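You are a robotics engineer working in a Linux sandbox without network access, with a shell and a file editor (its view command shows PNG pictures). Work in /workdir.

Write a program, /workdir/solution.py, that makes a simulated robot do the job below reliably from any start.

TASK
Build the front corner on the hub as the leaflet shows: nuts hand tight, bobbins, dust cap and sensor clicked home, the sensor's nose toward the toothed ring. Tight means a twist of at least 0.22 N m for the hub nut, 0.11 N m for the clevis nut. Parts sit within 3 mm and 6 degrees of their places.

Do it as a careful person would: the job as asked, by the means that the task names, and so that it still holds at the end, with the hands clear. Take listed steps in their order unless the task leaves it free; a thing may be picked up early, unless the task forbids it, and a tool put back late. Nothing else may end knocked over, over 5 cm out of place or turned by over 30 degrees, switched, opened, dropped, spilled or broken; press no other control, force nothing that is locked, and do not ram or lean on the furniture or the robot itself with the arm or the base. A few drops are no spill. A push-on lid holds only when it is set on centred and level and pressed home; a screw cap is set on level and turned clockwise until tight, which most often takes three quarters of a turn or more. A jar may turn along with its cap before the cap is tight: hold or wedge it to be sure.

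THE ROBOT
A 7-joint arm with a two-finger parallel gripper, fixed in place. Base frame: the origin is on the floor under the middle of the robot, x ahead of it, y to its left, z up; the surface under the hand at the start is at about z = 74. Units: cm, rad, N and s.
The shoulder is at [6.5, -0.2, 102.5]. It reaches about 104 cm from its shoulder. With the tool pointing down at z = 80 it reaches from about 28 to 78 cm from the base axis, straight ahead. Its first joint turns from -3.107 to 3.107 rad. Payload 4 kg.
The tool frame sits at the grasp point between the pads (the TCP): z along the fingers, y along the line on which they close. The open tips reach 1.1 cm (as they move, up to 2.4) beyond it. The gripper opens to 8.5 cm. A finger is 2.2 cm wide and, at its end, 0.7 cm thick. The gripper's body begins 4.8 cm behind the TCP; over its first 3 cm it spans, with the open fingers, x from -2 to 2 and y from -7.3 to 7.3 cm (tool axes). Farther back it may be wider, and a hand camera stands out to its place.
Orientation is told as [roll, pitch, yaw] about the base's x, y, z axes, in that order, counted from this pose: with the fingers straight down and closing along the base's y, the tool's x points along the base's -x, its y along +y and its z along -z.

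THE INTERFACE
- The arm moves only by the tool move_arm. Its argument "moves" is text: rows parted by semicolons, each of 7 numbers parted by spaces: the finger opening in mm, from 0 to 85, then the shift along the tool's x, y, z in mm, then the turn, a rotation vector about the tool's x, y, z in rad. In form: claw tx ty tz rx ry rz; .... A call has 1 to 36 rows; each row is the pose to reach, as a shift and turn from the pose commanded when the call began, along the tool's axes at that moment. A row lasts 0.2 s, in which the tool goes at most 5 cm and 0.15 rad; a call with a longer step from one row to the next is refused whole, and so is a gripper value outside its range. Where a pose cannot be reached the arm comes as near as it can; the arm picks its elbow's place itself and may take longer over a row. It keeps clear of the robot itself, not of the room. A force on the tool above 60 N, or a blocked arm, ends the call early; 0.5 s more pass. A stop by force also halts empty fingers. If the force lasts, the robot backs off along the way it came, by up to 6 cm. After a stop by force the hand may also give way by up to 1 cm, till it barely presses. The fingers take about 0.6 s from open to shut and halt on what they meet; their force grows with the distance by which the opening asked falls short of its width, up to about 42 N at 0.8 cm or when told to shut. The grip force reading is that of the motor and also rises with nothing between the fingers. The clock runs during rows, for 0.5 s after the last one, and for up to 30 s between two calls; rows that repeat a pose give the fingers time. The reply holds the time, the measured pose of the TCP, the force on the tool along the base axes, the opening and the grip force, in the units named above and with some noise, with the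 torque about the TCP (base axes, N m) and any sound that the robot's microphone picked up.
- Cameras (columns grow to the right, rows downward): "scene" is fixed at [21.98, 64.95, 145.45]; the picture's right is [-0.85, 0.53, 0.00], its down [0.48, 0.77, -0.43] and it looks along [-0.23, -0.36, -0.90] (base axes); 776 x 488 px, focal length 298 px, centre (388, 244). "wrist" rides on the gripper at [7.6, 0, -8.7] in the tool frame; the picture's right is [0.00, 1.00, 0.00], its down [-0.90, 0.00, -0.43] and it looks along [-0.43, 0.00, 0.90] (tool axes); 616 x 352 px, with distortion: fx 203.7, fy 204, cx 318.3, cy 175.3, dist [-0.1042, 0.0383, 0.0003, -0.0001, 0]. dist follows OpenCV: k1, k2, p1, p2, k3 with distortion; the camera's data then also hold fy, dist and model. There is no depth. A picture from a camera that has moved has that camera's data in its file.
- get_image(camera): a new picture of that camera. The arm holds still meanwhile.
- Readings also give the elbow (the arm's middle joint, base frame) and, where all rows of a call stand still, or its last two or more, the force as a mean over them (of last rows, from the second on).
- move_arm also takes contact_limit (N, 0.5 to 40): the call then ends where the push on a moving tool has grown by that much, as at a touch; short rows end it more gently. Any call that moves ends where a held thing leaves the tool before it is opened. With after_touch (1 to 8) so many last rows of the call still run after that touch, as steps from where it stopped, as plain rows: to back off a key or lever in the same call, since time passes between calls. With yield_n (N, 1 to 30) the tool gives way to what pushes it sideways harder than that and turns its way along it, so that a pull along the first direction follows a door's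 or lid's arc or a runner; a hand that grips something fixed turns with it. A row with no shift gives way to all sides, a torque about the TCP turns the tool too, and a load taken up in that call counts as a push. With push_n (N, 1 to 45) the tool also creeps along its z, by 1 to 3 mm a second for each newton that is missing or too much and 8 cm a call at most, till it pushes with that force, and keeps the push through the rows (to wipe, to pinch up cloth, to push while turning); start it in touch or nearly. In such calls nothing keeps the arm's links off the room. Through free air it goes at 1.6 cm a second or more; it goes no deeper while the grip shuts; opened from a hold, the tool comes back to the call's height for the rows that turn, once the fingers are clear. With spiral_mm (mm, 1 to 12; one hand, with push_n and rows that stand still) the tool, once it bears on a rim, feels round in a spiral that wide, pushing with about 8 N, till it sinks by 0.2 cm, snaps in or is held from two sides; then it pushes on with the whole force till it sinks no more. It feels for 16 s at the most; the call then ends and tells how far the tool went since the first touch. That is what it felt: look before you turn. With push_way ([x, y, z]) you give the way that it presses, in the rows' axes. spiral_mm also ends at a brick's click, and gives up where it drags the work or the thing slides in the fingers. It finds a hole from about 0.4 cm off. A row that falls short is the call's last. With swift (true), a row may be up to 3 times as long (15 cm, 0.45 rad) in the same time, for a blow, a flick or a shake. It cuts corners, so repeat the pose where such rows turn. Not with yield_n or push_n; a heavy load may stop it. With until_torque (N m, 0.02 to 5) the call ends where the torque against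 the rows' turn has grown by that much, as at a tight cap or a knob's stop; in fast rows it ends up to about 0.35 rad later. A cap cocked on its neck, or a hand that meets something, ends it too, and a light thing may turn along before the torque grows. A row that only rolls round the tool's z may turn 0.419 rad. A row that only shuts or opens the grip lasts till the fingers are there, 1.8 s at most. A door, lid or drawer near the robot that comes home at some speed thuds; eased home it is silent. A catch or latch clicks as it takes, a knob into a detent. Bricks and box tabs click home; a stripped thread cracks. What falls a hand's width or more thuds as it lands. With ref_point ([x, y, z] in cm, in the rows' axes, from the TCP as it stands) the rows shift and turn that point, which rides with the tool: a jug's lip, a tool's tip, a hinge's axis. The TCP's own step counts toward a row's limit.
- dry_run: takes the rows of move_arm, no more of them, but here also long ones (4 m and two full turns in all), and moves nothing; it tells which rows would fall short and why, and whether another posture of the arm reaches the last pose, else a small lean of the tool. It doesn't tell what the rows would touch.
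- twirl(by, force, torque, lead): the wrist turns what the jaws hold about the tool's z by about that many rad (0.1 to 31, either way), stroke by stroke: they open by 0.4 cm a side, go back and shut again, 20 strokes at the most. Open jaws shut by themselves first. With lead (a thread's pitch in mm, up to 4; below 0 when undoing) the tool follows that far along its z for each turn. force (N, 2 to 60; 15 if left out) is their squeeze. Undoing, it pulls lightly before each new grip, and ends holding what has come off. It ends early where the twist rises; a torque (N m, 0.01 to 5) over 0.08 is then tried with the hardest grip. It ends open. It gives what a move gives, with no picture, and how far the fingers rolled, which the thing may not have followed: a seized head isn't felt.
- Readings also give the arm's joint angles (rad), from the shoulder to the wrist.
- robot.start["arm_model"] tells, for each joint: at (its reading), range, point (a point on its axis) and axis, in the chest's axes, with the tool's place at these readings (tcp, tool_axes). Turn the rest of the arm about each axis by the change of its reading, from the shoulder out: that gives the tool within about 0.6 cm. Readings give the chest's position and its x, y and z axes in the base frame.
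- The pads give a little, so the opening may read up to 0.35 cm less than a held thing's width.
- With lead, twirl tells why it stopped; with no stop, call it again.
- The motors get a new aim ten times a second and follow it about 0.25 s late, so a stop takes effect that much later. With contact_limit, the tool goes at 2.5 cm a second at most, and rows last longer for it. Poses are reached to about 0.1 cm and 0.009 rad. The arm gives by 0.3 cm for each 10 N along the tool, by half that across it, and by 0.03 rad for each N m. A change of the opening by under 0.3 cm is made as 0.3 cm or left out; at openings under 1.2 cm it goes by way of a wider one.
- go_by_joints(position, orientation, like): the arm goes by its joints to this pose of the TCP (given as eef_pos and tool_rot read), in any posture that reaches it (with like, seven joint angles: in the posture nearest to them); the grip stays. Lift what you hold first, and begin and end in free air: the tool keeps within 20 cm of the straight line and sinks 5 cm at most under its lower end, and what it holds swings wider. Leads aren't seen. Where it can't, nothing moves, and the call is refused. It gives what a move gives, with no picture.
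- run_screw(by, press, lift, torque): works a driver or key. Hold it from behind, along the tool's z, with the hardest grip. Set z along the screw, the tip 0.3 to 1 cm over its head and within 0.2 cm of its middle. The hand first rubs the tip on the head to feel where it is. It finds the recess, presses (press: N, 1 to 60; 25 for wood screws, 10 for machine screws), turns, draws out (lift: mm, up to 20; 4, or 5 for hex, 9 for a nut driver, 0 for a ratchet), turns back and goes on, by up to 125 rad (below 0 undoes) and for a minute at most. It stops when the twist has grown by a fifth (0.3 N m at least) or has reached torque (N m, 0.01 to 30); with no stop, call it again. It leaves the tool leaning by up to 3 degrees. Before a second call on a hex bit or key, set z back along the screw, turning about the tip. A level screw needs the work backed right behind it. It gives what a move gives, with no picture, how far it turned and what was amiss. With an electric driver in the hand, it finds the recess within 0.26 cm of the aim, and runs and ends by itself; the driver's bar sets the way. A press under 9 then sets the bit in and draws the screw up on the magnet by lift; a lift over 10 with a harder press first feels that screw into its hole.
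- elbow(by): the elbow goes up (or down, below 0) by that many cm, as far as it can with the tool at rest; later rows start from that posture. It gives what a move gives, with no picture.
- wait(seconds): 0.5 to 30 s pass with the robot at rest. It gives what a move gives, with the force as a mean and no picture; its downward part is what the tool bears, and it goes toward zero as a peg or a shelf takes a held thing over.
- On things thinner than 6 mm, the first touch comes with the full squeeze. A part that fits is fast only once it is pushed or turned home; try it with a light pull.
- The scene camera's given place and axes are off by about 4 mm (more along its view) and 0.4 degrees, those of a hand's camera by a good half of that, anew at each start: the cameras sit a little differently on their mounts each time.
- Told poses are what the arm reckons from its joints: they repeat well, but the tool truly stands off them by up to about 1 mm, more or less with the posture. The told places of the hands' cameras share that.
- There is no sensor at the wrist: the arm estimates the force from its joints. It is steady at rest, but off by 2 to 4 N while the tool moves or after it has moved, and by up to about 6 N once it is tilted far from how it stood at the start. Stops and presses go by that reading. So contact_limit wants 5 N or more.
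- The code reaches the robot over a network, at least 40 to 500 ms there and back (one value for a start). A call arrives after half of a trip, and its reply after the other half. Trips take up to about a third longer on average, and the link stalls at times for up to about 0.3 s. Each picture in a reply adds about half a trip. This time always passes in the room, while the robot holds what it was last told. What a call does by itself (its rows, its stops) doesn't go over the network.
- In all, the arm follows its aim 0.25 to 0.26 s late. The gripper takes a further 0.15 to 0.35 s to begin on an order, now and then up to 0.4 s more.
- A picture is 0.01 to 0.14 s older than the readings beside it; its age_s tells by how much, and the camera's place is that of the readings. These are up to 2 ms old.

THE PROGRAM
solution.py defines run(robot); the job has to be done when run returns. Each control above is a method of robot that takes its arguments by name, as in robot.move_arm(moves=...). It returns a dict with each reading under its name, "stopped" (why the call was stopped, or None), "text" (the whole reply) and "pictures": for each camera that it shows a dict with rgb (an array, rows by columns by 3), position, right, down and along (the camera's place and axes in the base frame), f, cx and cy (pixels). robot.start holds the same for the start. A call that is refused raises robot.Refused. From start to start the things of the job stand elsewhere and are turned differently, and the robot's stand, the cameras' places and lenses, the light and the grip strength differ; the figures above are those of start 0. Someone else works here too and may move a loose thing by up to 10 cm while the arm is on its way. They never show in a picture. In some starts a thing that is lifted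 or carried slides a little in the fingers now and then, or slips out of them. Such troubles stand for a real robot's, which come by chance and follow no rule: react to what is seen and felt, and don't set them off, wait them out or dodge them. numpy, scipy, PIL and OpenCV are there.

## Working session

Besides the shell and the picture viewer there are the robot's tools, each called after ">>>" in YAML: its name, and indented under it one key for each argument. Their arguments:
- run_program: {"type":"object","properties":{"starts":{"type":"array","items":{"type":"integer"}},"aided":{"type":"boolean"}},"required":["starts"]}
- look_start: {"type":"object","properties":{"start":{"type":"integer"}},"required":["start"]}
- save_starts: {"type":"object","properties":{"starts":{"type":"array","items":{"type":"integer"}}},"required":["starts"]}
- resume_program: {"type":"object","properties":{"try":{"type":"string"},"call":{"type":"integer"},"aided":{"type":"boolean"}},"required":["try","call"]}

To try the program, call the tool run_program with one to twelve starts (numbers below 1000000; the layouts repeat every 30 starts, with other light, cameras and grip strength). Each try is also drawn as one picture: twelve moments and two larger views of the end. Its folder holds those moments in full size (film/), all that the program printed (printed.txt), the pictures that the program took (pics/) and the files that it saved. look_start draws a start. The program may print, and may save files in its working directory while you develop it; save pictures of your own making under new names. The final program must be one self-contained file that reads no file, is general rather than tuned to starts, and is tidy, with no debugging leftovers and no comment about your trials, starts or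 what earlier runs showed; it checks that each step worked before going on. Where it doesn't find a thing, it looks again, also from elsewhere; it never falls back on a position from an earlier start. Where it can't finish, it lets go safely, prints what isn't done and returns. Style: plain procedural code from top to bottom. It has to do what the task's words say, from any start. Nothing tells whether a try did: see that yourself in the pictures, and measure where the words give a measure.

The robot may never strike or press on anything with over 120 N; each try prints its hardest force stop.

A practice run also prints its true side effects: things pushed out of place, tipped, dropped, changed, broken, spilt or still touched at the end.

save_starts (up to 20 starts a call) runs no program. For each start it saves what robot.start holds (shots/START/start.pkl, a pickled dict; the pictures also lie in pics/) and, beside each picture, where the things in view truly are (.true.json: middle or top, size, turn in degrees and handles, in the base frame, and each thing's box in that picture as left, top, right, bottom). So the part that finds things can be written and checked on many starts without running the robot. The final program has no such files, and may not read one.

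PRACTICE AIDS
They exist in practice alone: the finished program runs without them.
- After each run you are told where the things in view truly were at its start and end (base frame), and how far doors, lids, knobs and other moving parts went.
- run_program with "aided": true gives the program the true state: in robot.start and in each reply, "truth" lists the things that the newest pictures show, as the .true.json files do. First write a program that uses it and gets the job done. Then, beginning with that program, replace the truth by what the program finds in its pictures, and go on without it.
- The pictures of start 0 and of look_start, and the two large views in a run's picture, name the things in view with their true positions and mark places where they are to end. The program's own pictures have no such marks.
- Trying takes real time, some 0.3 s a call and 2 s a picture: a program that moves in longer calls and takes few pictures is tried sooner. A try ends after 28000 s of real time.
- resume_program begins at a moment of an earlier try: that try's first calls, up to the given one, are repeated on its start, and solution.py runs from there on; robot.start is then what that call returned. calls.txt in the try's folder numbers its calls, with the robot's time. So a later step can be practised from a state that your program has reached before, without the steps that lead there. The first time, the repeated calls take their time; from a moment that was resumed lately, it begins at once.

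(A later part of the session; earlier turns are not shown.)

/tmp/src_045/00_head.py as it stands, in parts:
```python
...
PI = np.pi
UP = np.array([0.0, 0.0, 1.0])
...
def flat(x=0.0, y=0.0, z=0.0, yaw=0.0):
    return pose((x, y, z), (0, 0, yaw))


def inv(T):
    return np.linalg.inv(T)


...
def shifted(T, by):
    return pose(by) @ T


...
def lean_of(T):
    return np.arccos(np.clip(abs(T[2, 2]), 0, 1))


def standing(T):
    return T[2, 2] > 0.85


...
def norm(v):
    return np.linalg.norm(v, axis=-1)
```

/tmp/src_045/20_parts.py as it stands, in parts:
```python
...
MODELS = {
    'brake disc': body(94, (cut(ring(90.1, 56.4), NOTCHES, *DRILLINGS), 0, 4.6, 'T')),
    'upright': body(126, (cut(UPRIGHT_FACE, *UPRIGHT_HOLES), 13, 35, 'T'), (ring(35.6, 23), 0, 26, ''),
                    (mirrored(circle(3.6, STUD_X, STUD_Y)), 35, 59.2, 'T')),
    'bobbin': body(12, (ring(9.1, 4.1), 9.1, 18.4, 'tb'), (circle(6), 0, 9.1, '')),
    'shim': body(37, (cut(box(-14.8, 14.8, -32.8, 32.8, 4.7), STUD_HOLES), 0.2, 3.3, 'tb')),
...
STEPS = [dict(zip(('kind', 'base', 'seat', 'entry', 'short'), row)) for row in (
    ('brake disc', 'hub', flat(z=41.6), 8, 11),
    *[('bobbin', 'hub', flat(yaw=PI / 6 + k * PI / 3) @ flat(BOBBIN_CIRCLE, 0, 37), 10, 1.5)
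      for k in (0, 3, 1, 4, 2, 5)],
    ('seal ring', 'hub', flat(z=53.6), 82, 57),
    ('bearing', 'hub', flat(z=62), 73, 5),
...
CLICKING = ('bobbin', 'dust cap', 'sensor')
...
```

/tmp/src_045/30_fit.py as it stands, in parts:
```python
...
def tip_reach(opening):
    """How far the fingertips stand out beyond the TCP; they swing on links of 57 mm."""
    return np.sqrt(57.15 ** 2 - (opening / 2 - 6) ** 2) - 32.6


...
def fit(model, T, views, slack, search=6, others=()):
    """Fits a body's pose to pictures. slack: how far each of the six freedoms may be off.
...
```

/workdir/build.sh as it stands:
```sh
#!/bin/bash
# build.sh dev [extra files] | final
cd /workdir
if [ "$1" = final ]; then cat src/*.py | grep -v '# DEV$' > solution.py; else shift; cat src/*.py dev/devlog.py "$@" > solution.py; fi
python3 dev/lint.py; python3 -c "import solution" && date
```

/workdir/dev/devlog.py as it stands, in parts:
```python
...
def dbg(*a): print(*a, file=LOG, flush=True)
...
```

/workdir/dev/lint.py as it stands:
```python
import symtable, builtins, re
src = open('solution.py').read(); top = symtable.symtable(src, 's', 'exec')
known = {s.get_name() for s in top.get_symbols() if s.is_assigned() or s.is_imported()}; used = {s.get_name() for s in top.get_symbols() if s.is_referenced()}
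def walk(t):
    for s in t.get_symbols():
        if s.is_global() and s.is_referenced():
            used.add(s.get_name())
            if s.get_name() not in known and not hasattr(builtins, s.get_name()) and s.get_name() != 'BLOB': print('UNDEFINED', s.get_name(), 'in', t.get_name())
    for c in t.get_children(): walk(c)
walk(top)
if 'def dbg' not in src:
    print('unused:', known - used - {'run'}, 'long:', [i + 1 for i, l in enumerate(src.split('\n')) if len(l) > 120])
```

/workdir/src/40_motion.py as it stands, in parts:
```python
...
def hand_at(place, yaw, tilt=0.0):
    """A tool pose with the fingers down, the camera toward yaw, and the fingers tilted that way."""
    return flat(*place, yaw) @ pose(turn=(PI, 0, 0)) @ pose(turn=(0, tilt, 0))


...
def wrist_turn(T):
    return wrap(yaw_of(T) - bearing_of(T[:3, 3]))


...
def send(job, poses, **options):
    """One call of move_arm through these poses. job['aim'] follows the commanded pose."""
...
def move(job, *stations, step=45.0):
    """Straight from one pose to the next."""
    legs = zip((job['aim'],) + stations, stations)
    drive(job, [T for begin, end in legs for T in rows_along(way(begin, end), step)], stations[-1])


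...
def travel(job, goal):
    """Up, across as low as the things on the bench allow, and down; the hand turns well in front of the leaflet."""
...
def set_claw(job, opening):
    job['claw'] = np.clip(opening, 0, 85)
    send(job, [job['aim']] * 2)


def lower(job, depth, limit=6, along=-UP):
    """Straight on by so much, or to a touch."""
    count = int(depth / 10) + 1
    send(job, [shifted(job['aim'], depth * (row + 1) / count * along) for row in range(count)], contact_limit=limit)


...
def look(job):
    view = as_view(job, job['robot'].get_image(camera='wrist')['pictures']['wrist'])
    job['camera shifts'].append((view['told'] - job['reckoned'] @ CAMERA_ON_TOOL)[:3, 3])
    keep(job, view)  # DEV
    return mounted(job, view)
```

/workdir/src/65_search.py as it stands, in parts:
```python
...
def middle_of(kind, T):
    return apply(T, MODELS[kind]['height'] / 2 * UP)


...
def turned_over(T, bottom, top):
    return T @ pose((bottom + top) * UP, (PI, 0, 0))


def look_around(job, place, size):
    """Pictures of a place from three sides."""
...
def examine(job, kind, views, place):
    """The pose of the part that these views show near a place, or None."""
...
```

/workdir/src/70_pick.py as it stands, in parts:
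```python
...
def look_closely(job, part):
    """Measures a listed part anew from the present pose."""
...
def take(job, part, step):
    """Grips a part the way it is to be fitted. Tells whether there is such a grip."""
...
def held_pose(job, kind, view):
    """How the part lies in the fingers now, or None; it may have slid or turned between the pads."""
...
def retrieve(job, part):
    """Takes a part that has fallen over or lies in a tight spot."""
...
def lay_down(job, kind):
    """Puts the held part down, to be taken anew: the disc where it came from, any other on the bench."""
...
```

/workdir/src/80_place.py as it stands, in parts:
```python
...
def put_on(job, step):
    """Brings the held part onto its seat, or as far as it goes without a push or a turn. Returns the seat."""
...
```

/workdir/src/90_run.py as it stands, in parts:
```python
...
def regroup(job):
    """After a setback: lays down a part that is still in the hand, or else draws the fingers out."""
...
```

View /workdir/view/a.jpg

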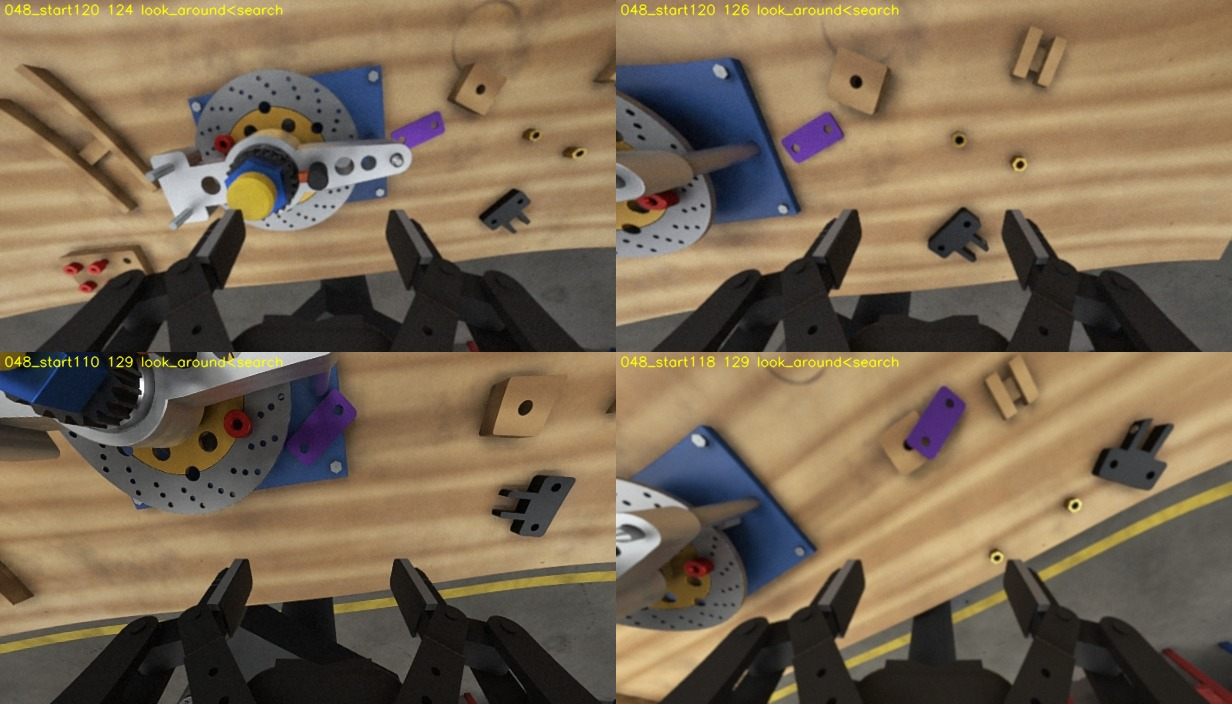

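```bash
cd /workdir && cat dev/devlog.py | head -60; cat > dev/e23.py <<'E'

# shim pinch trials; nuts upside down
def shim_trials(job):
    part = next(p for p in job['loose'] if p['kind'] == 'shim'); job['loose'] = [p for p in job['loose'] if p is not part]
    step = STEPS[16]; job['upright'] = job['hub'] @ flat(z=62); job['grips tried'] = []
    take(job, part, step); lay_down(job, 'shim')
    part = job['loose'].pop(0)
    for width, press, short in [(w, p, s) for w in (65.6, 29.6) for p, s in ((0, 3), (3, 2), (3, 4), (3, 99), (8, 2), (8, 4), (8, 99))]:
        job['claw'] = width + 8
        def grip():
            ways = (0, PI) if width > 40 else (PI / 2, -PI / 2)
            return min([part['pose'] @ flat(yaw=y) @ hand_at((0, 0, tip_reach(width)), 0) for y in ways], key=lambda T: abs(wrist_turn(T)))
        travel(job, shifted(grip(), 55 * UP)); look_closely(job, part)
        part['pose'][2, 3] = job['bench']
        part['pose'] = fit(MODELS['shim'], part['pose'], [look(job)], (6, 6, 0.1, 0, 0, 0.1), 6)[0]
        tool = grip()
        move(job, shifted(tool, 12 * UP), step=10)
        if press:
            lower(job, 18, 6); z0 = job['tool'][2, 3] - tool[2, 3]
            if press > 3: send(job, [shifted(job['aim'], -(press - 3) * UP)] * 3)
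        else:
            lower(job, 12, 6); z0 = job['tool'][2, 3] - tool[2, 3]
        set_claw(job, max(width - short, 0)); o1, f1 = job['opening'], job['reply']['wrist_force'][2]
        move(job, shifted(tool, 3 * UP), shifted(tool, 30 * UP), step=10)
        job['held'] = inv(tool) @ part['pose']; job['taken'] = part
        h = held_pose(job, 'shim', look(job))
        dbg('NOTE trial', width, 'press', press, 'short', short, 'z0', round(z0, 1), 'open', round(o1, 1), round(job['opening'], 1), 'F', round(f1), 'g', round(job['reply']['grip_force']), None if h is None else (h[2, 3].round(1), round(lean_of(h), 2)))
        job['held'] = None
        lower(job, 28); set_claw(job, width + 8); move(job, shifted(tool, 30 * UP))

def nut_trials(job, step):
    kind = step['kind']; H = MODELS[kind]['height']; job['grips tried'] = []
    part = next(p for p in job['loose'] if p['kind'] == kind); job['loose'] = [p for p in job['loose'] if p is not part]
    def attempt(label):
        take(job, part, step)
        put_on(job, step); dbg('NOTE', label, kind)
        move(job, shifted(job['aim'], 40 * UP), step=8)
    attempt('control')
    job['held'] = turned_over(job['held'], 0, H)
    for _ in range(5):
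        lay_down(job, kind); laid = job['last seen']
        job['loose'] = [p for p in job['loose'] if norm((p['pose'] - laid)[:2, 3]) > 10]
        at = middle_of(kind, laid); T = examine(job, kind, look_around(job, at, MODELS[kind]['reach']), at)
        dot = T[:3, 2] @ laid[:3, 2]; T = T if dot > 0 else turned_over(T, 0, H)
        dbg('NOTE tracked', round(dot, 2), T[:3, 2]); part = dict(kind=kind, pose=T, listed=False)
        if standing(T): break
        globals()['CLICKING'] += (kind,); retrieve(job, part); globals()['CLICKING'] = CLICKING[:3]
    attempt('flipped')
    lay_down(job, kind)

def do_step(job, step):
    job['last seen'] = job['tool']
    up = next(p for p in job['loose'] if p['kind'] == 'upright')
    for what in (lambda: shim_trials(job), lambda: nut_trials(job, STEPS[13]), lambda: (job.update(upright=up['pose']), nut_trials(job, STEPS[18]))):
        try: what()
        except Exception as e:
            import traceback; dbg('SETBACK', traceback.format_exc()[-300:].replace('\n', ' ')); regroup(job)
    del job['to do'][1:]
E
bash build.sh dev dev/e23.py
```

```text
import pickle, sys, os, time, base64
np.set_printoptions(suppress=True, linewidth=220, precision=2, legacy='1.25')
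T0 = time.time(); KEPT = []; LOG = open('log.txt', 'w'); CALLS = [0]; STATES = {}
def dbg(*a): print(*a, file=LOG, flush=True)
def where():
    f = sys._getframe(2); names = []
    while f and f.f_code.co_name != 'run' and len(names) < 6:
        names.append(f.f_code.co_name); f = f.f_back
    return '<'.join([n for n in names if n not in ('note', 'send', 'look')][:2])
def log(job, r):
    known = ('clock', 'eef_pos', 'tool_rot', 'wrist_force', 'ft_torque', 'width', 'grip_force', 'joint', 'elbow:', 'chest', 'mean force')
    extra = ' | '.join(l for l in r['text'].split('\n') if not l.startswith(known))
    extra = extra.replace("the force on the tool changed by as much as was asked; the commanded pose now lies on the row's line, as far along as the tool got", 'touch')
    H = inv(job['hub']) if 'hub' in job else pose()
    f = lambda v, n=1: ','.join(f'{x:.{n}f}' for x in v)
    dbg(f"  #{CALLS[0]} t={r['clock']:.0f} {where()} p={f(apply(H, job['tool'][:3, 3]))} w={wrist_turn(job['tool']):.2f} F={f(H[:3, :3] @ r['wrist_force'])} M={f(H[:3, :3] @ r['ft_torque'], 2)} o={r['width'] * 10:.1f} g={r['grip_force']:.0f} q={f(r['joint angles'][2:])} {extra}")
    CALLS[0] += 1
def keep(job, view):
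    dbg(f"  #{CALLS[0]} picture {len(KEPT)} {where()}"); CALLS[0] += 1
    view['tag'] = where(); view['fits'] = []; KEPT.append(view)
    if len(KEPT) > 14: KEPT[-15] = packed(KEPT[-15])
def packed(v):
    return v if v['image'].ndim < 3 else {k: (cv2.imencode('.png', x.astype(np.uint8))[1] if k in ('image', 'clear') else x) for k, x in v.items() if k != 'tints'}
def dump(job=None):
    out = [packed(v) for v in KEPT]
    pickle.dump(out, open('views.pkl', 'wb')); pickle.dump(STATES, open('states.pkl', 'wb'))
def named():
    return dict(MODELS, hub=HUB, leaflet=LEAFLET, **{'rest ' + k: m for k, m in RESTS.items()})
def snap(job, name, **extra):
    ids = {id(m): k for k, m in named().items()}
    s = {k: v for k, v in job.items() if k not in ('robot', 'reply')}
    for k in ('fixtures', 'rests'): s[k] = [(ids[id(m)], T) for m, T in s[k]]
    s.update(extra); s['calls'] = CALLS[0]
    STATES[name] = pickle.dumps(s); dbg(f'== {name}: resume at call {CALLS[0] - 1} real {time.time() - T0:.0f}')
    return int(name.split()[0]) >= globals().get('STOP', 99)
def restore(robot, blob):
    job = pickle.loads(base64.b64decode(blob)); job['robot'] = robot; aim = job['aim']; CALLS[0] = job['calls'] - 1
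    for k in ('fixtures', 'rests'): job[k] = [(named()[n], T) for n, T in job[k]]
    note(job, robot.start)
    for p in job['loose']: p['listed'] = True
    if norm((aim - job['tool'])[:3, 3]) < 1: job['aim'] = aim
    return job
_prepare = prepare
def prepare(job):
    if 'BLOB' not in globals(): return _prepare(job)
    job.update(restore(job['robot'], BLOB)); job['to do'] = STEPS[len(STEPS) - len(job['to do']):]
_run = run
def run(robot):
    try: _run(robot)
    except Setback as e:
        import traceback; dbg(traceback.format_exc()); print('SETBACK', e)
    finally: dump()
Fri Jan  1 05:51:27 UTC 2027
```

>>> run_program:
  starts: [0,20,26,119]

```text
start 0: the program ran to its end; ended at 298 s after 141 calls; force stops 0; side effects: none; picture: runs/049_start0/film.png
truly, at the start (base frame, cm): floating brake disc middle [22.6, 65.4, 75.8], turned -20.0 degrees; seal ring middle [12.8, 51.4, 74.4], turned -176.0 degrees; wheel bearing middle [29.4, 29.7, 74.6], turned -55.0 degrees; bearing spacer middle [22.8, 39.1, 74.7], turned 105.0 degrees; front upright middle [75.8, 32.1, 76.9], turned -79.0 degrees; wheel bearing middle [54.4, 48.0, 74.6], turned -110.0 degrees; toothed speed ring middle [38.9, 24.8, 74.5], turned -76.0 degrees; camber shim middle [68.6, 19.1, 75.3], turned 21.0 degrees; ball joint clevis middle [49.6, 12.0, 74.6], turned 87.0 degrees; drive bobbin middle [-2.0, 58.9, 75.4], turned -47.0 degrees; drive bobbin middle [0.9, 55.9, 75.4], turned -47.0 degrees; drive bobbin middle [3.8, 52.8, 75.4], turned -47.0 degrees; drive bobbin middle [1.1, 61.8, 75.4], turned -47.0 degrees; drive bobbin middle [4.0, 58.7, 75.4], turned -47.0 degrees; drive bobbin middle [6.8, 55.7, 75.4], turned -47.0 degrees; hub nut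 middle [43.1, 17.3, 74.6], turned -36.0 degrees
truly, at the end (base frame, cm): floating brake disc middle [22.6, 65.4, 75.8], turned -20.0 degrees; seal ring middle [12.8, 51.4, 74.4], turned -176.0 degrees; wheel bearing middle [29.4, 29.7, 74.6], turned -55.0 degrees; bearing spacer middle [22.8, 39.1, 74.7], turned 105.0 degrees; front upright middle [75.8, 32.1, 76.9], turned -79.0 degrees; wheel bearing middle [54.4, 48.0, 74.6], turned -110.0 degrees; toothed speed ring middle [38.9, 24.8, 74.5], turned -76.0 degrees; camber shim middle [55.6, 2.6, 74.1], turned 1.0 degrees; ball joint clevis middle [49.6, 12.0, 74.6], turned 87.0 degrees; drive bobbin middle [-2.0, 58.9, 75.4], turned -47.0 degrees; drive bobbin middle [0.9, 55.9, 75.4], turned -47.0 degrees; drive bobbin middle [3.8, 52.8, 75.4], turned -47.0 degrees; drive bobbin middle [1.1, 61.8, 75.4], turned -47.0 degrees; drive bobbin middle [4.0, 58.7, 75.4], turned -47.0 degrees; drive bobbin middle [6.8, 55.7, 75.4], turned -47.0 degrees; hub nut middle [55.5, 2.5, 74.9], turned 153.0 degrees
All parts are fitted.

start 20: the program ran to its end; ended at 439 s after 189 calls; force stops 0; side effects: none; picture: runs/049_start20/film.png
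truly, at the start (base frame, cm): floating brake disc middle [15.4, 63.0, 75.8], turned -44.0 degrees; seal ring middle [10.6, 40.8, 74.4], turned -24.0 degrees; wheel bearing middle [18.0, 35.6, 74.6], turned -50.0 degrees; bearing spacer middle [29.5, 52.3, 74.7], turned 95.0 degrees; front upright middle [63.6, 22.8, 76.9], turned 159.0 degrees; wheel bearing middle [28.2, 31.2, 74.6], turned 178.0 degrees; toothed speed ring middle [32.4, 19.9, 74.5], turned -29.0 degrees; camber shim middle [62.2, 6.7, 75.3], turned 34.0 degrees; ball joint clevis middle [50.4, 5.1, 74.6], turned -58.0 degrees; hub nut middle [41.0, 11.8, 74.6], turned 140.0 degrees; dust cap middle [42.4, 19.0, 74.7], turned -65.0 degrees; speed sensor middle [54.7, 14.4, 76.3], turned -55.0 degrees; clevis nut middle [58.1, -2.7, 74.5], turned -49.0 degrees; clevis nut middle [61.9, 0.1, 74.5], turned 25.0 degrees; sensor rest middle [54.9, 14.1, 74.8], turned -55.0 degrees; leaflet middle [67.8, 52.0, 87.3], turned -34.0 degrees
truly, at the end (base frame, cm): floating brake disc middle [15.4, 63.0, 75.8], turned -44.0 degrees; seal ring middle [10.6, 40.8, 74.4], turned -24.0 degrees; wheel bearing middle [18.0, 35.6, 74.6], turned -50.0 degrees; bearing spacer middle [29.5, 52.3, 74.7], turned 95.0 degrees; front upright middle [63.6, 22.8, 76.9], turned 159.0 degrees; wheel bearing middle [28.2, 31.2, 74.6], turned 178.0 degrees; toothed speed ring middle [32.4, 19.9, 74.5], turned -29.0 degrees; camber shim middle [21.7, 46.8, 74.1], turned 71.0 degrees; ball joint clevis middle [50.4, 5.1, 74.6], turned -58.0 degrees; drive bobbin middle [-1.0, 54.7, 75.4], turned -48.0 degrees; drive bobbin middle [1.8, 51.6, 75.4], turned -48.0 degrees; drive bobbin middle [4.6, 48.4, 75.4], turned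 -48.0 degrees; drive bobbin middle [2.1, 57.5, 75.4], turned -48.0 degrees; drive bobbin middle [4.9, 54.4, 75.4], turned -48.0 degrees; drive bobbin middle [7.7, 51.2, 75.4], turned -48.0 degrees; hub nut middle [21.8, 46.6, 74.9], turned 161.0 degrees
All parts are fitted.

start 26: the program ran to its end; ended at 398 s after 168 calls; force stops 0; side effects: none; picture: runs/049_start26/film.png
truly, at the start (base frame, cm): floating brake disc middle [21.1, 65.6, 75.8], turned -58.0 degrees; seal ring middle [16.4, 39.9, 74.4], turned -51.0 degrees; wheel bearing middle [23.5, 36.0, 74.6], turned -43.0 degrees; bearing spacer middle [29.3, 29.9, 74.7], turned -7.0 degrees; front upright middle [66.0, 29.8, 76.9], turned 160.0 degrees; wheel bearing middle [29.0, 50.5, 74.6], turned -28.0 degrees; toothed speed ring middle [41.8, 20.7, 74.5], turned -35.0 degrees; camber shim middle [66.2, 10.7, 75.3], turned 52.0 degrees; ball joint clevis middle [53.8, 5.2, 74.6], turned -51.0 degrees; drive bobbin middle [4.2, 55.4, 75.4], turned -55.0 degrees; drive bobbin middle [6.6, 51.9, 75.4], turned -55.0 degrees; drive bobbin middle [9.0, 48.5, 75.4], turned -55.0 degrees; drive bobbin middle [7.7, 57.7, 75.4], turned -55.0 degrees; drive bobbin middle [10.0, 54.3, 75.4], turned -55.0 degrees; drive bobbin middle [12.4, 50.8, 75.4], turned -55.0 degrees; hub nut middle [48.0, 14.7, 74.6], turned -32.0 degrees
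truly, at the end (base frame, cm): floating brake disc middle [21.1, 65.6, 75.8], turned -58.0 degrees; seal ring middle [16.4, 39.9, 74.4], turned -51.0 degrees; wheel bearing middle [23.5, 36.0, 74.6], turned -43.0 degrees; bearing spacer middle [29.3, 29.9, 74.7], turned -7.0 degrees; front upright middle [66.0, 29.8, 76.9], turned 160.0 degrees; wheel bearing middle [29.0, 50.5, 74.6], turned -28.0 degrees; toothed speed ring middle [41.8, 20.7, 74.5], turned -35.0 degrees; camber shim middle [60.9, -1.5, 74.1], turned -2.0 degrees; ball joint clevis middle [53.8, 5.2, 74.6], turned -51.0 degrees; drive bobbin middle [4.2, 55.4, 75.4], turned -55.0 degrees; drive bobbin middle [6.6, 51.9, 75.4], turned -55.0 degrees; drive bobbin middle [9.0, 48.5, 75.4], turned -55.0 degrees; drive bobbin middle [7.7, 57.7, 75.4], turned -55.0 degrees; drive bobbin middle [10.0, 54.3, 75.4], turned -55.0 degrees; drive bobbin middle [12.4, 50.8, 75.4], turned -55.0 degrees; hub nut middle [22.0, 46.7, 74.6], turned -99.0 degrees
All parts are fitted.

start 119: the program ran to its end; ended at 291 s after 134 calls; force stops 0; side effects: none; picture: runs/049_start119/film.png
truly, at the start (base frame, cm): floating brake disc middle [71.3, 41.9, 75.8], turned -84.0 degrees; seal ring middle [58.6, 27.0, 74.4], turned 72.0 degrees; wheel bearing middle [70.6, 26.0, 74.6], turned -56.0 degrees; bearing spacer middle [54.5, 4.9, 74.7], turned 121.0 degrees; front upright middle [79.6, -16.9, 76.9], turned 80.0 degrees; wheel bearing middle [83.1, 29.9, 74.6], turned -172.0 degrees; toothed speed ring middle [50.5, -4.2, 74.5], turned -109.0 degrees; camber shim middle [68.9, -31.1, 75.3], turned -16.0 degrees; ball joint clevis middle [53.3, -21.3, 74.6], turned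 -22.0 degrees; drive bobbin middle [51.6, 46.2, 75.4], turned -104.0 degrees; drive bobbin middle [50.6, 42.1, 75.4], turned -104.0 degrees; drive bobbin middle [49.6, 38.0, 75.4], turned -104.0 degrees; drive bobbin middle [55.7, 45.2, 75.4], turned -104.0 degrees; drive bobbin middle [54.7, 41.1, 75.4], turned -104.0 degrees; drive bobbin middle [53.7, 37.0, 75.4], turned -104.0 degrees; hub nut middle [54.0, -11.4, 74.6], turned -94.0 degrees
truly, at the end (base frame, cm): floating brake disc middle [71.3, 41.9, 75.8], turned -84.0 degrees; seal ring middle [58.6, 27.0, 74.4], turned 72.0 degrees; wheel bearing middle [70.6, 26.0, 74.6], turned -56.0 degrees; bearing spacer middle [54.5, 4.9, 74.7], turned 121.0 degrees; front upright middle [79.6, -16.9, 76.9], turned 80.0 degrees; wheel bearing middle [83.1, 29.9, 74.6], turned -172.0 degrees; toothed speed ring middle [50.5, -4.2, 74.5], turned -109.0 degrees; camber shim middle [51.4, 19.2, 74.1], turned 22.0 degrees; ball joint clevis middle [53.3, -21.3, 74.6], turned -22.0 degrees; drive bobbin middle [51.6, 46.2, 75.4], turned -104.0 degrees; drive bobbin middle [50.6, 42.1, 75.4], turned -104.0 degrees; drive bobbin middle [49.6, 38.0, 75.4], turned -104.0 degrees; drive bobbin middle [55.7, 45.2, 75.4], turned -104.0 degrees; drive bobbin middle [54.7, 41.1, 75.4], turned -104.0 degrees; drive bobbin middle [53.7, 37.0, 75.4], turned -104.0 degrees; hub nut middle [53.5, 12.5, 74.6], turned 164.0 degrees
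All parts are fitted.
```

```bash
cd /workdir; for d in runs/049*; do echo $d; grep "^NOTE\|SETBACK\|    left" $d/log.txt | grep -v "examine\|retrieve\| lay " | sed 's/  */ /g; s/NOTE //' | cut -c1-260; done
```

```text
runs/049_start0
trial 65.6 press 0 short 3 z0 0.5 open 63.3 62.4 F 3 g 0 None
SETBACK T in rows_along(way(begin, end), step)], stations[-1]) ~~~~~^^^^^^^^^^^^^^^^^^^^^^^^^^^^^^^^^^^^^^^^^^^^^^^^^^^^^^^^^^^^^^^^^^^^^^^^^^^^^^^^^^^^^^^^^^ File "solution.py", line 530, in drive raise Setback('the arm was stopped on its way') <run_path>.Set
 left -0.6
control hub nut
tracked -1.0 [ 0. -0. -1.]
tracked 1.0 [ 0.13 -0.99 0. ]
tracked 1.0 [0. 0. 1.]
 left -3.9
flipped hub nut
SETBACK lution.py", line 1288, in take close_on(job, part, tool, width, 3) ~~~~~~~~^^^^^^^^^^^^^^^^^^^^^^^^^^^ File "solution.py", line 1264, in close_on raise Setback(f"the fingers did not close well on the {part['kind']}") <run_path>.Setback: the fingers did
runs/049_start119
SETBACK T in rows_along(way(begin, end), step)], stations[-1]) ~~~~~^^^^^^^^^^^^^^^^^^^^^^^^^^^^^^^^^^^^^^^^^^^^^^^^^^^^^^^^^^^^^^^^^^^^^^^^^^^^^^^^^^^^^^^^^^ File "solution.py", line 530, in drive raise Setback('the arm was stopped on its way') <run_path>.Set
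 left -0.8
control hub nut
tracked -1.0 [-0. 0. -1.]
tracked -1.0 [0.51 0.86 0. ]
tracked 1.0 [0. 0. 1.]
 left -3.6
flipped hub nut
SETBACK File "solution.py", line 1504, in put_on tool, held = line_up(job, step) ~~~~~~~^^^^^^^^^^^ File "solution.py", line 1465, in line_up raise Setback(f'the {kind} cannot be fitted the way it is held') <run_path>.Setback: the clevis nut cannot be fitted t
runs/049_start20
SETBACK T in rows_along(way(begin, end), step)], stations[-1]) ~~~~~^^^^^^^^^^^^^^^^^^^^^^^^^^^^^^^^^^^^^^^^^^^^^^^^^^^^^^^^^^^^^^^^^^^^^^^^^^^^^^^^^^^^^^^^^^ File "solution.py", line 530, in drive raise Setback('the arm was stopped on its way') <run_path>.Set
 left -0.2
control hub nut
tracked -1.0 [-0. -0. -1.]
tracked -1.0 [ 0.02 -1. -0. ]
tracked 1.0 [0. 0. 1.]
 left -4.1
flipped hub nut
control clevis nut
tracked -1.0 [ 0. -0. -1.]
tracked 1.0 [ 0.2 -0.98 -0. ]
tracked 1.0 [0. 0. 1.]
flipped clevis nut
runs/049_start26
trial 65.6 press 0 short 3 z0 -0.2 open 62.4 62.4 F 0 g 0 None
trial 65.6 press 3 short 2 z0 -2.6 open 64.3 64.3 F 1 g 0 None
trial 65.6 press 3 short 4 z0 -2.4 open 61.1 61.1 F 1 g 0 None
SETBACK T in rows_along(way(begin, end), step)], stations[-1]) ~~~~~^^^^^^^^^^^^^^^^^^^^^^^^^^^^^^^^^^^^^^^^^^^^^^^^^^^^^^^^^^^^^^^^^^^^^^^^^^^^^^^^^^^^^^^^^^ File "solution.py", line 530, in drive raise Setback('the arm was stopped on its way') <run_path>.Set
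 left -0.9
control hub nut
tracked -1.0 [ 0. -0. -1.]
tracked -0.99 [ 0.02 -1. 0. ]
tracked 0.99 [-0.14 0. 0.99]
 left -4.6
flipped hub nut
SETBACK File "solution.py", line 1504, in put_on tool, held = line_up(job, step) ~~~~~~~^^^^^^^^^^^ File "solution.py", line 1465, in line_up raise Setback(f'the {kind} cannot be fitted the way it is held') <run_path>.Setback: the clevis nut cannot be fitted t
```

```bash
cd /workdir; ./G 049_start26 36 70 170 | grep -v "^ close\|^ plan" | sed 's/M=[^ ]* //; s/q=[^ ]* //'; ./G 049_start20 40 48 170 | sed 's/M=[^ ]* //; s/q=[^ ]* //'
```

```text
 #36 t=111 drive<travel p=450.0,-170.1,73.1 w=0.00 F=-0.3,1.7,2.4 o=74.2 g=0 
 #39 t=115 drive<move p=450.2,-170.7,30.3 w=0.00 F=-0.6,1.8,0.8 o=74.2 g=0 
 #40 t=117 lower<shim_trials p=449.5,-170.9,17.6 w=0.00 F=-0.0,-1.1,1.0 o=74.2 g=0 
 #41 t=118 set_claw<shim_trials p=450.3,-169.9,21.5 w=0.00 F=-0.4,-0.3,-0.3 o=62.4 g=0 stopped in row 2: the held thing left the
 #42 t=121 drive<move p=449.4,-169.6,47.8 w=-0.00 F=0.4,0.4,-0.9 o=62.4 g=0 
 held shim 0.35 [ 12.81 -0.38 -0.15 -1.12 -108.04 -6.54] [12.81 -0.38 17.72]
NOTE trial 65.6 press 0 short 3 z0 -0.2 open 62.4 62.4 F 0 g 0 None
 #44 t=125 lower<shim_trials p=449.7,-170.7,21.3 w=0.00 F=-0.8,-1.1,1.5 o=62.4 g=0 stopped in row 3: touch
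 #45 t=126 set_claw<shim_trials p=449.7,-170.7,21.3 w=0.00 F=-0.8,-0.9,0.8 o=73.6 g=0 
 #46 t=128 drive<move p=449.9,-170.5,47.6 w=0.01 F=-0.4,0.4,0.7 o=73.6 g=0 
 #47 t=130 drive<travel p=450.4,-170.4,73.2 w=0.01 F=0.4,-0.9,-0.0 o=73.6 g=0 
 #50 t=134 drive<move p=449.8,-169.5,29.3 w=-0.01 F=-1.8,-0.6,1.0 o=73.6 g=0 
 #51 t=136 lower<shim_trials p=449.7,-169.3,15.2 w=-0.01 F=-1.2,0.1,2.4 o=73.6 g=0 stopped in row 2: touch
 #52 t=138 set_claw<shim_trials p=451.3,-168.9,20.1 w=-0.01 F=0.6,-1.2,1.4 o=64.3 g=1 stopped in row 2: the held thing left the t
 #53 t=141 drive<move p=449.9,-168.5,46.5 w=-0.01 F=-1.3,0.7,1.2 o=64.3 g=0 
 held shim 0.58 [ 14.15 0.53 3.38 41.88 366.49 21.12] [14.15 0.53 21.26]
NOTE trial 65.6 press 3 short 2 z0 -2.6 open 64.3 64.3 F 1 g 0 None
 #55 t=144 lower<shim_trials p=449.9,-168.0,20.5 w=-0.01 F=-1.3,-1.2,4.2 o=64.3 g=1 
 #56 t=146 set_claw<shim_trials p=449.7,-168.5,19.0 w=-0.01 F=-1.9,-1.2,1.7 o=73.6 g=0 
 #57 t=147 drive<move p=449.6,-168.3,48.5 w=-0.01 F=-0.6,-0.5,0.1 o=73.6 g=0 
 #58 t=149 drive<travel p=450.2,-168.5,72.5 w=-0.01 F=-0.6,0.4,1.7 o=73.6 g=0 
 #61 t=153 drive<move p=445.1,-162.2,30.0 w=-0.02 F=0.1,-0.1,1.3 o=73.6 g=0 
 #62 t=155 lower<shim_trials p=444.8,-162.0,15.4 w=-0.02 F=-0.6,-1.8,3.2 o=73.6 g=1 stopped in row 2: touch
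 #63 t=157 set_claw<shim_trials p=445.8,-160.4,21.5 w=-0.02 F=-1.6,-0.2,1.0 o=61.1 g=0 stopped in row 2: the held thing left the
 #64 t=160 drive<move p=445.8,-161.1,48.3 w=-0.02 F=-0.9,0.1,0.3 o=61.1 g=0 
 held shim 0.43 [ 10.06 -0.28 2.47 -42.23 -429.61 -23.1 ] [10.06 -0.28 20.35]
NOTE trial 65.6 press 3 short 4 z0 -2.4 open 61.1 61.1 F 1 g 0 None
 #66 t=163 lower<shim_trials p=445.7,-161.9,21.6 w=-0.01 F=-0.4,-0.8,3.0 o=61.4 g=0 
 #67 t=165 set_claw<shim_trials p=445.1,-161.7,20.0 w=-0.01 F=-0.8,0.3,0.1 o=73.6 g=0 
 #68 t=166 drive<move p=444.4,-161.6,47.5 w=-0.01 F=1.0,0.4,3.2 o=73.6 g=0 
 #69 t=168 drive<travel p=445.4,-161.8,72.9 w=-0.02 F=-0.6,-0.1,0.1 o=73.6 g=0 
 #40 t=112 lower<shim_trials p=-174.8,-45.2,17.2 w=-0.00 F=0.2,0.2,-0.9 o=74.4 g=0 
 #41 t=113 set_claw<shim_trials p=-175.4,-44.0,21.3 w=-0.01 F=0.4,-0.7,8.2 o=61.6 g=4 
 #42 t=114 drive<move p=-175.2,-45.7,28.7 w=-0.01 F=0.6,1.1,0.2 o=63.7 g=0 stopped in row 3: the held thing left the tool; 
SETBACK T in rows_along(way(begin, end), step)], stations[-1]) ~~~~~^^^^^^^^^^^^^^^^^^^^^^^^^^^^^^^^^^^^^^^^^^^^^^^^^^^^^^^^^^^^^^^^^^^^^^^^^^^^^^^^^^^^^^^^^^ File "solut
 #43 t=115 set_claw<regroup p=-175.3,-45.5,28.6 w=-0.01 F=0.6,1.0,0.2 o=71.5 g=0 
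 #44 t=118 drive<move p=-175.5,-45.6,58.5 w=-0.01 F=0.8,0.6,-0.3 o=71.5 g=0 
 plan hub nut 5.5 lean 0.0
 #45 t=122 drive<travel p=206.4,-156.3,79.6 w=0.55 F=-0.3,0.0,-0.3 o=57.7 g=0 
 close hub nut [(0.93, array([-0.22, -0.02, -0.13, 0. , -0. , -0. ])), (0.02, array([ 19.03, 116.16, 0.03, 0. , 0. , 0.47]))]
 plan hub nut 1.3 lean 0.0
 #47 t=124 drive<move p=206.6,-157.1,59.6 w=0.55 F=-0.1,-2.5,0.4 o=57.7 g=0 
 #48 t=125 drive<move p=206.6,-156.8,46.8 w=0.55 F=-0.5,0.1,-0.8 o=57.7 g=0 
```

```bash
cd /workdir && grep -h -A12 '"camber shim"' shots/14/*/*.true.json shots/14/*.true.json 2>/dev/null | tr -d ' \n' | cut -c1-300; echo; cat > dev/e24.py <<'E'

# shim pinch trials
def raw(job, *poses, **o):
    send(job, list(poses), **o)
def do_step(job, step):
    job['last seen'] = job['tool']
    part = next(p for p in job['loose'] if p['kind'] == 'shim'); job['loose'] = [p for p in job['loose'] if p is not part]
    step = STEPS[16]; job['upright'] = job['hub'] @ flat(z=62); job['grips tried'] = []
    take(job, part, step); dbg('NOTE width', job['opening']); lay_down(job, 'shim')
    part = job['loose'].pop(0)
    trials = [(w, p, s, t) for w in (66, 30) for p in (0, 6, 14) for s in (1, 2, 4) for t in (0, 0.5)]
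    np.random.default_rng(int(job['hub'][0, 3] * 100)).shuffle(trials)
    for width, press, short, tilt in trials[:27]:
      try:
        job['claw'] = width + 8; job['held'] = None
        def grip(tilt):
            ways = (0, PI) if width > 40 else (PI / 2, -PI / 2)
            return min([part['pose'] @ flat(yaw=y) @ hand_at((11 * np.cos(tilt) * (tilt > 0), 0, 11 * np.sin(tilt)), 0, tilt) @ flat(z=-tip_reach(width)) for y in ways], key=lambda T: abs(wrist_turn(T)))
        travel(job, shifted(grip(0), 55 * UP)); look_closely(job, part)
        part['pose'][2, 3] = job['bench']
        tool = grip(tilt)
        move(job, shifted(tool, 25 * UP)); move(job, shifted(tool, 8 * UP), step=10)
        lower(job, 7.5); set_claw(job, width + 3)
        lower(job, 5, 6); z0 = job['tool'][2, 3] - tool[2, 3]
        if press: send(job, [shifted(job['aim'], -press * UP)] * 3)
        f0 = job['reply']['wrist_force'][2]
        set_claw(job, width - short); o1, f1, g1, z1 = job['opening'], job['reply']['wrist_force'][2], job['reply']['grip_force'], job['tool'][2, 3] - tool[2, 3]
        send(job, [shifted(tool, z * UP) for z in (-press / 2, 0, 2, 4, 8, 14, 20, 26, 30, 30)])
        dbg('NOTE trial', width, 'press', press, 'short', short, 'tilt', tilt, 'z', round(z0, 1), round(z1, 1), 'open', round(o1, 1), round(job['opening'], 1), 'F', round(f0), round(f1), 'g', round(g1), round(job['reply']['grip_force']), 'HELD' if not job['reply']['stopped'] and job['reply']['grip_force'] > 1.5 else '')
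        lower(job, max(job['aim'][2, 3] - tool[2, 3] - 1, 1)); set_claw(job, width + 8); move(job, shifted(tool, 30 * UP))
      except Setback as e:
        dbg('SETBACK', e)
    del job['to do'][1:]
E
bash build.sh dev dev/e24.py
```

```text
{"time_s":0.0,"things":[{"name":"floatingbrakedisc","centre":[22.8,58.3,75.8],"size":[18.0,18.0,0.5],"yaw":-37.0,"tilt":0,"foot_top_z":[75.6,76.1],"box":[404,253,441,274]},{"name":"sealring","centre":[18.9,40.6,74.4],"size":[5.0,5.0,0.8],"yaw":-43.0,"tilt":0,"foot_top_z":[74.0,74.8],"box":[400,281,4

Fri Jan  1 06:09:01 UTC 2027
```

>>> run_program:
  starts: [0,20,26]

```text
start 0: the program ran to its end; ended at 661 s after 394 calls; force stops 0; side effects: none; picture: runs/050_start0/film.png
truly, at the start (base frame, cm): floating brake disc middle [22.6, 65.4, 75.8], turned -20.0 degrees; seal ring middle [12.8, 51.4, 74.4], turned -176.0 degrees; wheel bearing middle [29.4, 29.7, 74.6], turned -55.0 degrees; bearing spacer middle [22.8, 39.1, 74.7], turned 105.0 degrees; front upright middle [75.8, 32.1, 76.9], turned -79.0 degrees; wheel bearing middle [54.4, 48.0, 74.6], turned -110.0 degrees; toothed speed ring middle [38.9, 24.8, 74.5], turned -76.0 degrees; camber shim middle [68.6, 19.1, 75.3], turned 21.0 degrees; ball joint clevis middle [49.6, 12.0, 74.6], turned 87.0 degrees; drive bobbin middle [-2.0, 58.9, 75.4], turned -47.0 degrees; drive bobbin middle [0.9, 55.9, 75.4], turned -47.0 degrees; drive bobbin middle [3.8, 52.8, 75.4], turned -47.0 degrees; drive bobbin middle [1.1, 61.8, 75.4], turned -47.0 degrees; drive bobbin middle [4.0, 58.7, 75.4], turned -47.0 degrees; drive bobbin middle [6.8, 55.7, 75.4], turned -47.0 degrees; hub nut middle [43.1, 17.3, 74.6], turned -36.0 degrees
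truly, at the end (base frame, cm): floating brake disc middle [22.6, 65.4, 75.8], turned -20.0 degrees; seal ring middle [12.8, 51.4, 74.4], turned -176.0 degrees; wheel bearing middle [29.4, 29.7, 74.6], turned -55.0 degrees; bearing spacer middle [22.8, 39.1, 74.7], turned 105.0 degrees; front upright middle [75.8, 32.1, 76.9], turned -79.0 degrees; wheel bearing middle [54.4, 48.0, 74.6], turned -110.0 degrees; toothed speed ring middle [38.9, 24.8, 74.5], turned -76.0 degrees; camber shim middle [60.4, -3.9, 74.1], turned 2.0 degrees; ball joint clevis middle [49.6, 12.0, 74.6], turned 87.0 degrees; drive bobbin middle [-2.0, 58.9, 75.4], turned -47.0 degrees; drive bobbin middle [0.9, 55.9, 75.4], turned -47.0 degrees; drive bobbin middle [3.8, 52.8, 75.4], turned -47.0 degrees; drive bobbin middle [1.1, 61.8, 75.4], turned -47.0 degrees; drive bobbin middle [4.0, 58.7, 75.4], turned -47.0 degrees; drive bobbin middle [6.8, 55.7, 75.4], turned -47.0 degrees; hub nut middle [43.1, 17.3, 74.6], turned -36.0 degrees
All parts are fitted.

start 20: the program ran to its end; ended at 718 s after 393 calls; force stops 1, the hardest at 60 N; side effects: none; picture: runs/050_start20/film.png
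truly, at the start (base frame, cm): floating brake disc middle [15.4, 63.0, 75.8], turned -44.0 degrees; seal ring middle [10.6, 40.8, 74.4], turned -24.0 degrees; wheel bearing middle [18.0, 35.6, 74.6], turned -50.0 degrees; bearing spacer middle [29.5, 52.3, 74.7], turned 95.0 degrees; front upright middle [63.6, 22.8, 76.9], turned 159.0 degrees; wheel bearing middle [28.2, 31.2, 74.6], turned 178.0 degrees; toothed speed ring middle [32.4, 19.9, 74.5], turned -29.0 degrees; camber shim middle [62.2, 6.7, 75.3], turned 34.0 degrees; ball joint clevis middle [50.4, 5.1, 74.6], turned -58.0 degrees; hub nut middle [41.0, 11.8, 74.6], turned 140.0 degrees; dust cap middle [42.4, 19.0, 74.7], turned -65.0 degrees; speed sensor middle [54.7, 14.4, 76.3], turned -55.0 degrees; clevis nut middle [58.1, -2.7, 74.5], turned -49.0 degrees; clevis nut middle [61.9, 0.1, 74.5], turned 25.0 degrees; sensor rest middle [54.9, 14.1, 74.8], turned -55.0 degrees; leaflet middle [67.8, 52.0, 87.3], turned -34.0 degrees
truly, at the end (base frame, cm): floating brake disc middle [15.3, 64.0, 75.8], turned -41.0 degrees; seal ring middle [10.6, 40.8, 74.4], turned -24.0 degrees; wheel bearing middle [18.0, 35.6, 74.6], turned -50.0 degrees; bearing spacer middle [29.5, 52.3, 74.7], turned 95.0 degrees; front upright middle [63.6, 22.8, 76.9], turned 159.0 degrees; wheel bearing middle [28.2, 31.2, 74.6], turned 178.0 degrees; toothed speed ring middle [32.4, 19.9, 74.5], turned -29.0 degrees; camber shim middle [14.6, 51.7, 74.1], turned 77.0 degrees; ball joint clevis middle [50.4, 5.1, 74.6], turned -58.0 degrees; drive bobbin middle [-1.3, 54.8, 75.4], turned -50.0 degrees; drive bobbin middle [1.4, 51.5, 75.4], turned -50.0 degrees; drive bobbin middle [4.1, 48.3, 75.4], turned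 -50.0 degrees; drive bobbin middle [1.9, 57.4, 75.4], turned -51.0 degrees; drive bobbin middle [4.6, 54.2, 75.4], turned -50.0 degrees; drive bobbin middle [7.3, 51.0, 75.4], turned -50.0 degrees; hub nut middle [41.0, 11.8, 74.6], turned 140.0 degrees
All parts are fitted.

start 26: the program ran to its end; ended at 787 s after 397 calls; force stops 1, the hardest at 60 N; side effects: none; picture: runs/050_start26/film.png
truly, at the start (base frame, cm): floating brake disc middle [21.1, 65.6, 75.8], turned -58.0 degrees; seal ring middle [16.4, 39.9, 74.4], turned -51.0 degrees; wheel bearing middle [23.5, 36.0, 74.6], turned -43.0 degrees; bearing spacer middle [29.3, 29.9, 74.7], turned -7.0 degrees; front upright middle [66.0, 29.8, 76.9], turned 160.0 degrees; wheel bearing middle [29.0, 50.5, 74.6], turned -28.0 degrees; toothed speed ring middle [41.8, 20.7, 74.5], turned -35.0 degrees; camber shim middle [66.2, 10.7, 75.3], turned 52.0 degrees; ball joint clevis middle [53.8, 5.2, 74.6], turned -51.0 degrees; drive bobbin middle [4.2, 55.4, 75.4], turned -55.0 degrees; drive bobbin middle [6.6, 51.9, 75.4], turned -55.0 degrees; drive bobbin middle [9.0, 48.5, 75.4], turned -55.0 degrees; drive bobbin middle [7.7, 57.7, 75.4], turned -55.0 degrees; drive bobbin middle [10.0, 54.3, 75.4], turned -55.0 degrees; drive bobbin middle [12.4, 50.8, 75.4], turned -55.0 degrees; hub nut middle [48.0, 14.7, 74.6], turned -32.0 degrees
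truly, at the end (base frame, cm): floating brake disc middle [21.1, 65.6, 75.8], turned -58.0 degrees; seal ring middle [16.4, 39.9, 74.4], turned -51.0 degrees; wheel bearing middle [23.5, 36.0, 74.6], turned -43.0 degrees; bearing spacer middle [29.3, 29.9, 74.7], turned -7.0 degrees; front upright middle [66.0, 29.8, 76.9], turned 160.0 degrees; wheel bearing middle [29.0, 50.5, 74.6], turned -28.0 degrees; toothed speed ring middle [41.8, 20.7, 74.5], turned -35.0 degrees; camber shim middle [62.4, -2.0, 74.1], turned -2.0 degrees; ball joint clevis middle [53.8, 5.2, 74.6], turned -51.0 degrees; drive bobbin middle [4.2, 55.4, 75.4], turned -55.0 degrees; drive bobbin middle [6.6, 51.9, 75.4], turned -55.0 degrees; drive bobbin middle [9.0, 48.5, 75.4], turned -55.0 degrees; drive bobbin middle [7.7, 57.7, 75.4], turned -55.0 degrees; drive bobbin middle [10.0, 54.3, 75.4], turned -55.0 degrees; drive bobbin middle [12.4, 50.8, 75.4], turned -55.0 degrees; hub nut middle [48.0, 14.7, 74.6], turned -32.0 degrees
All parts are fitted.
```

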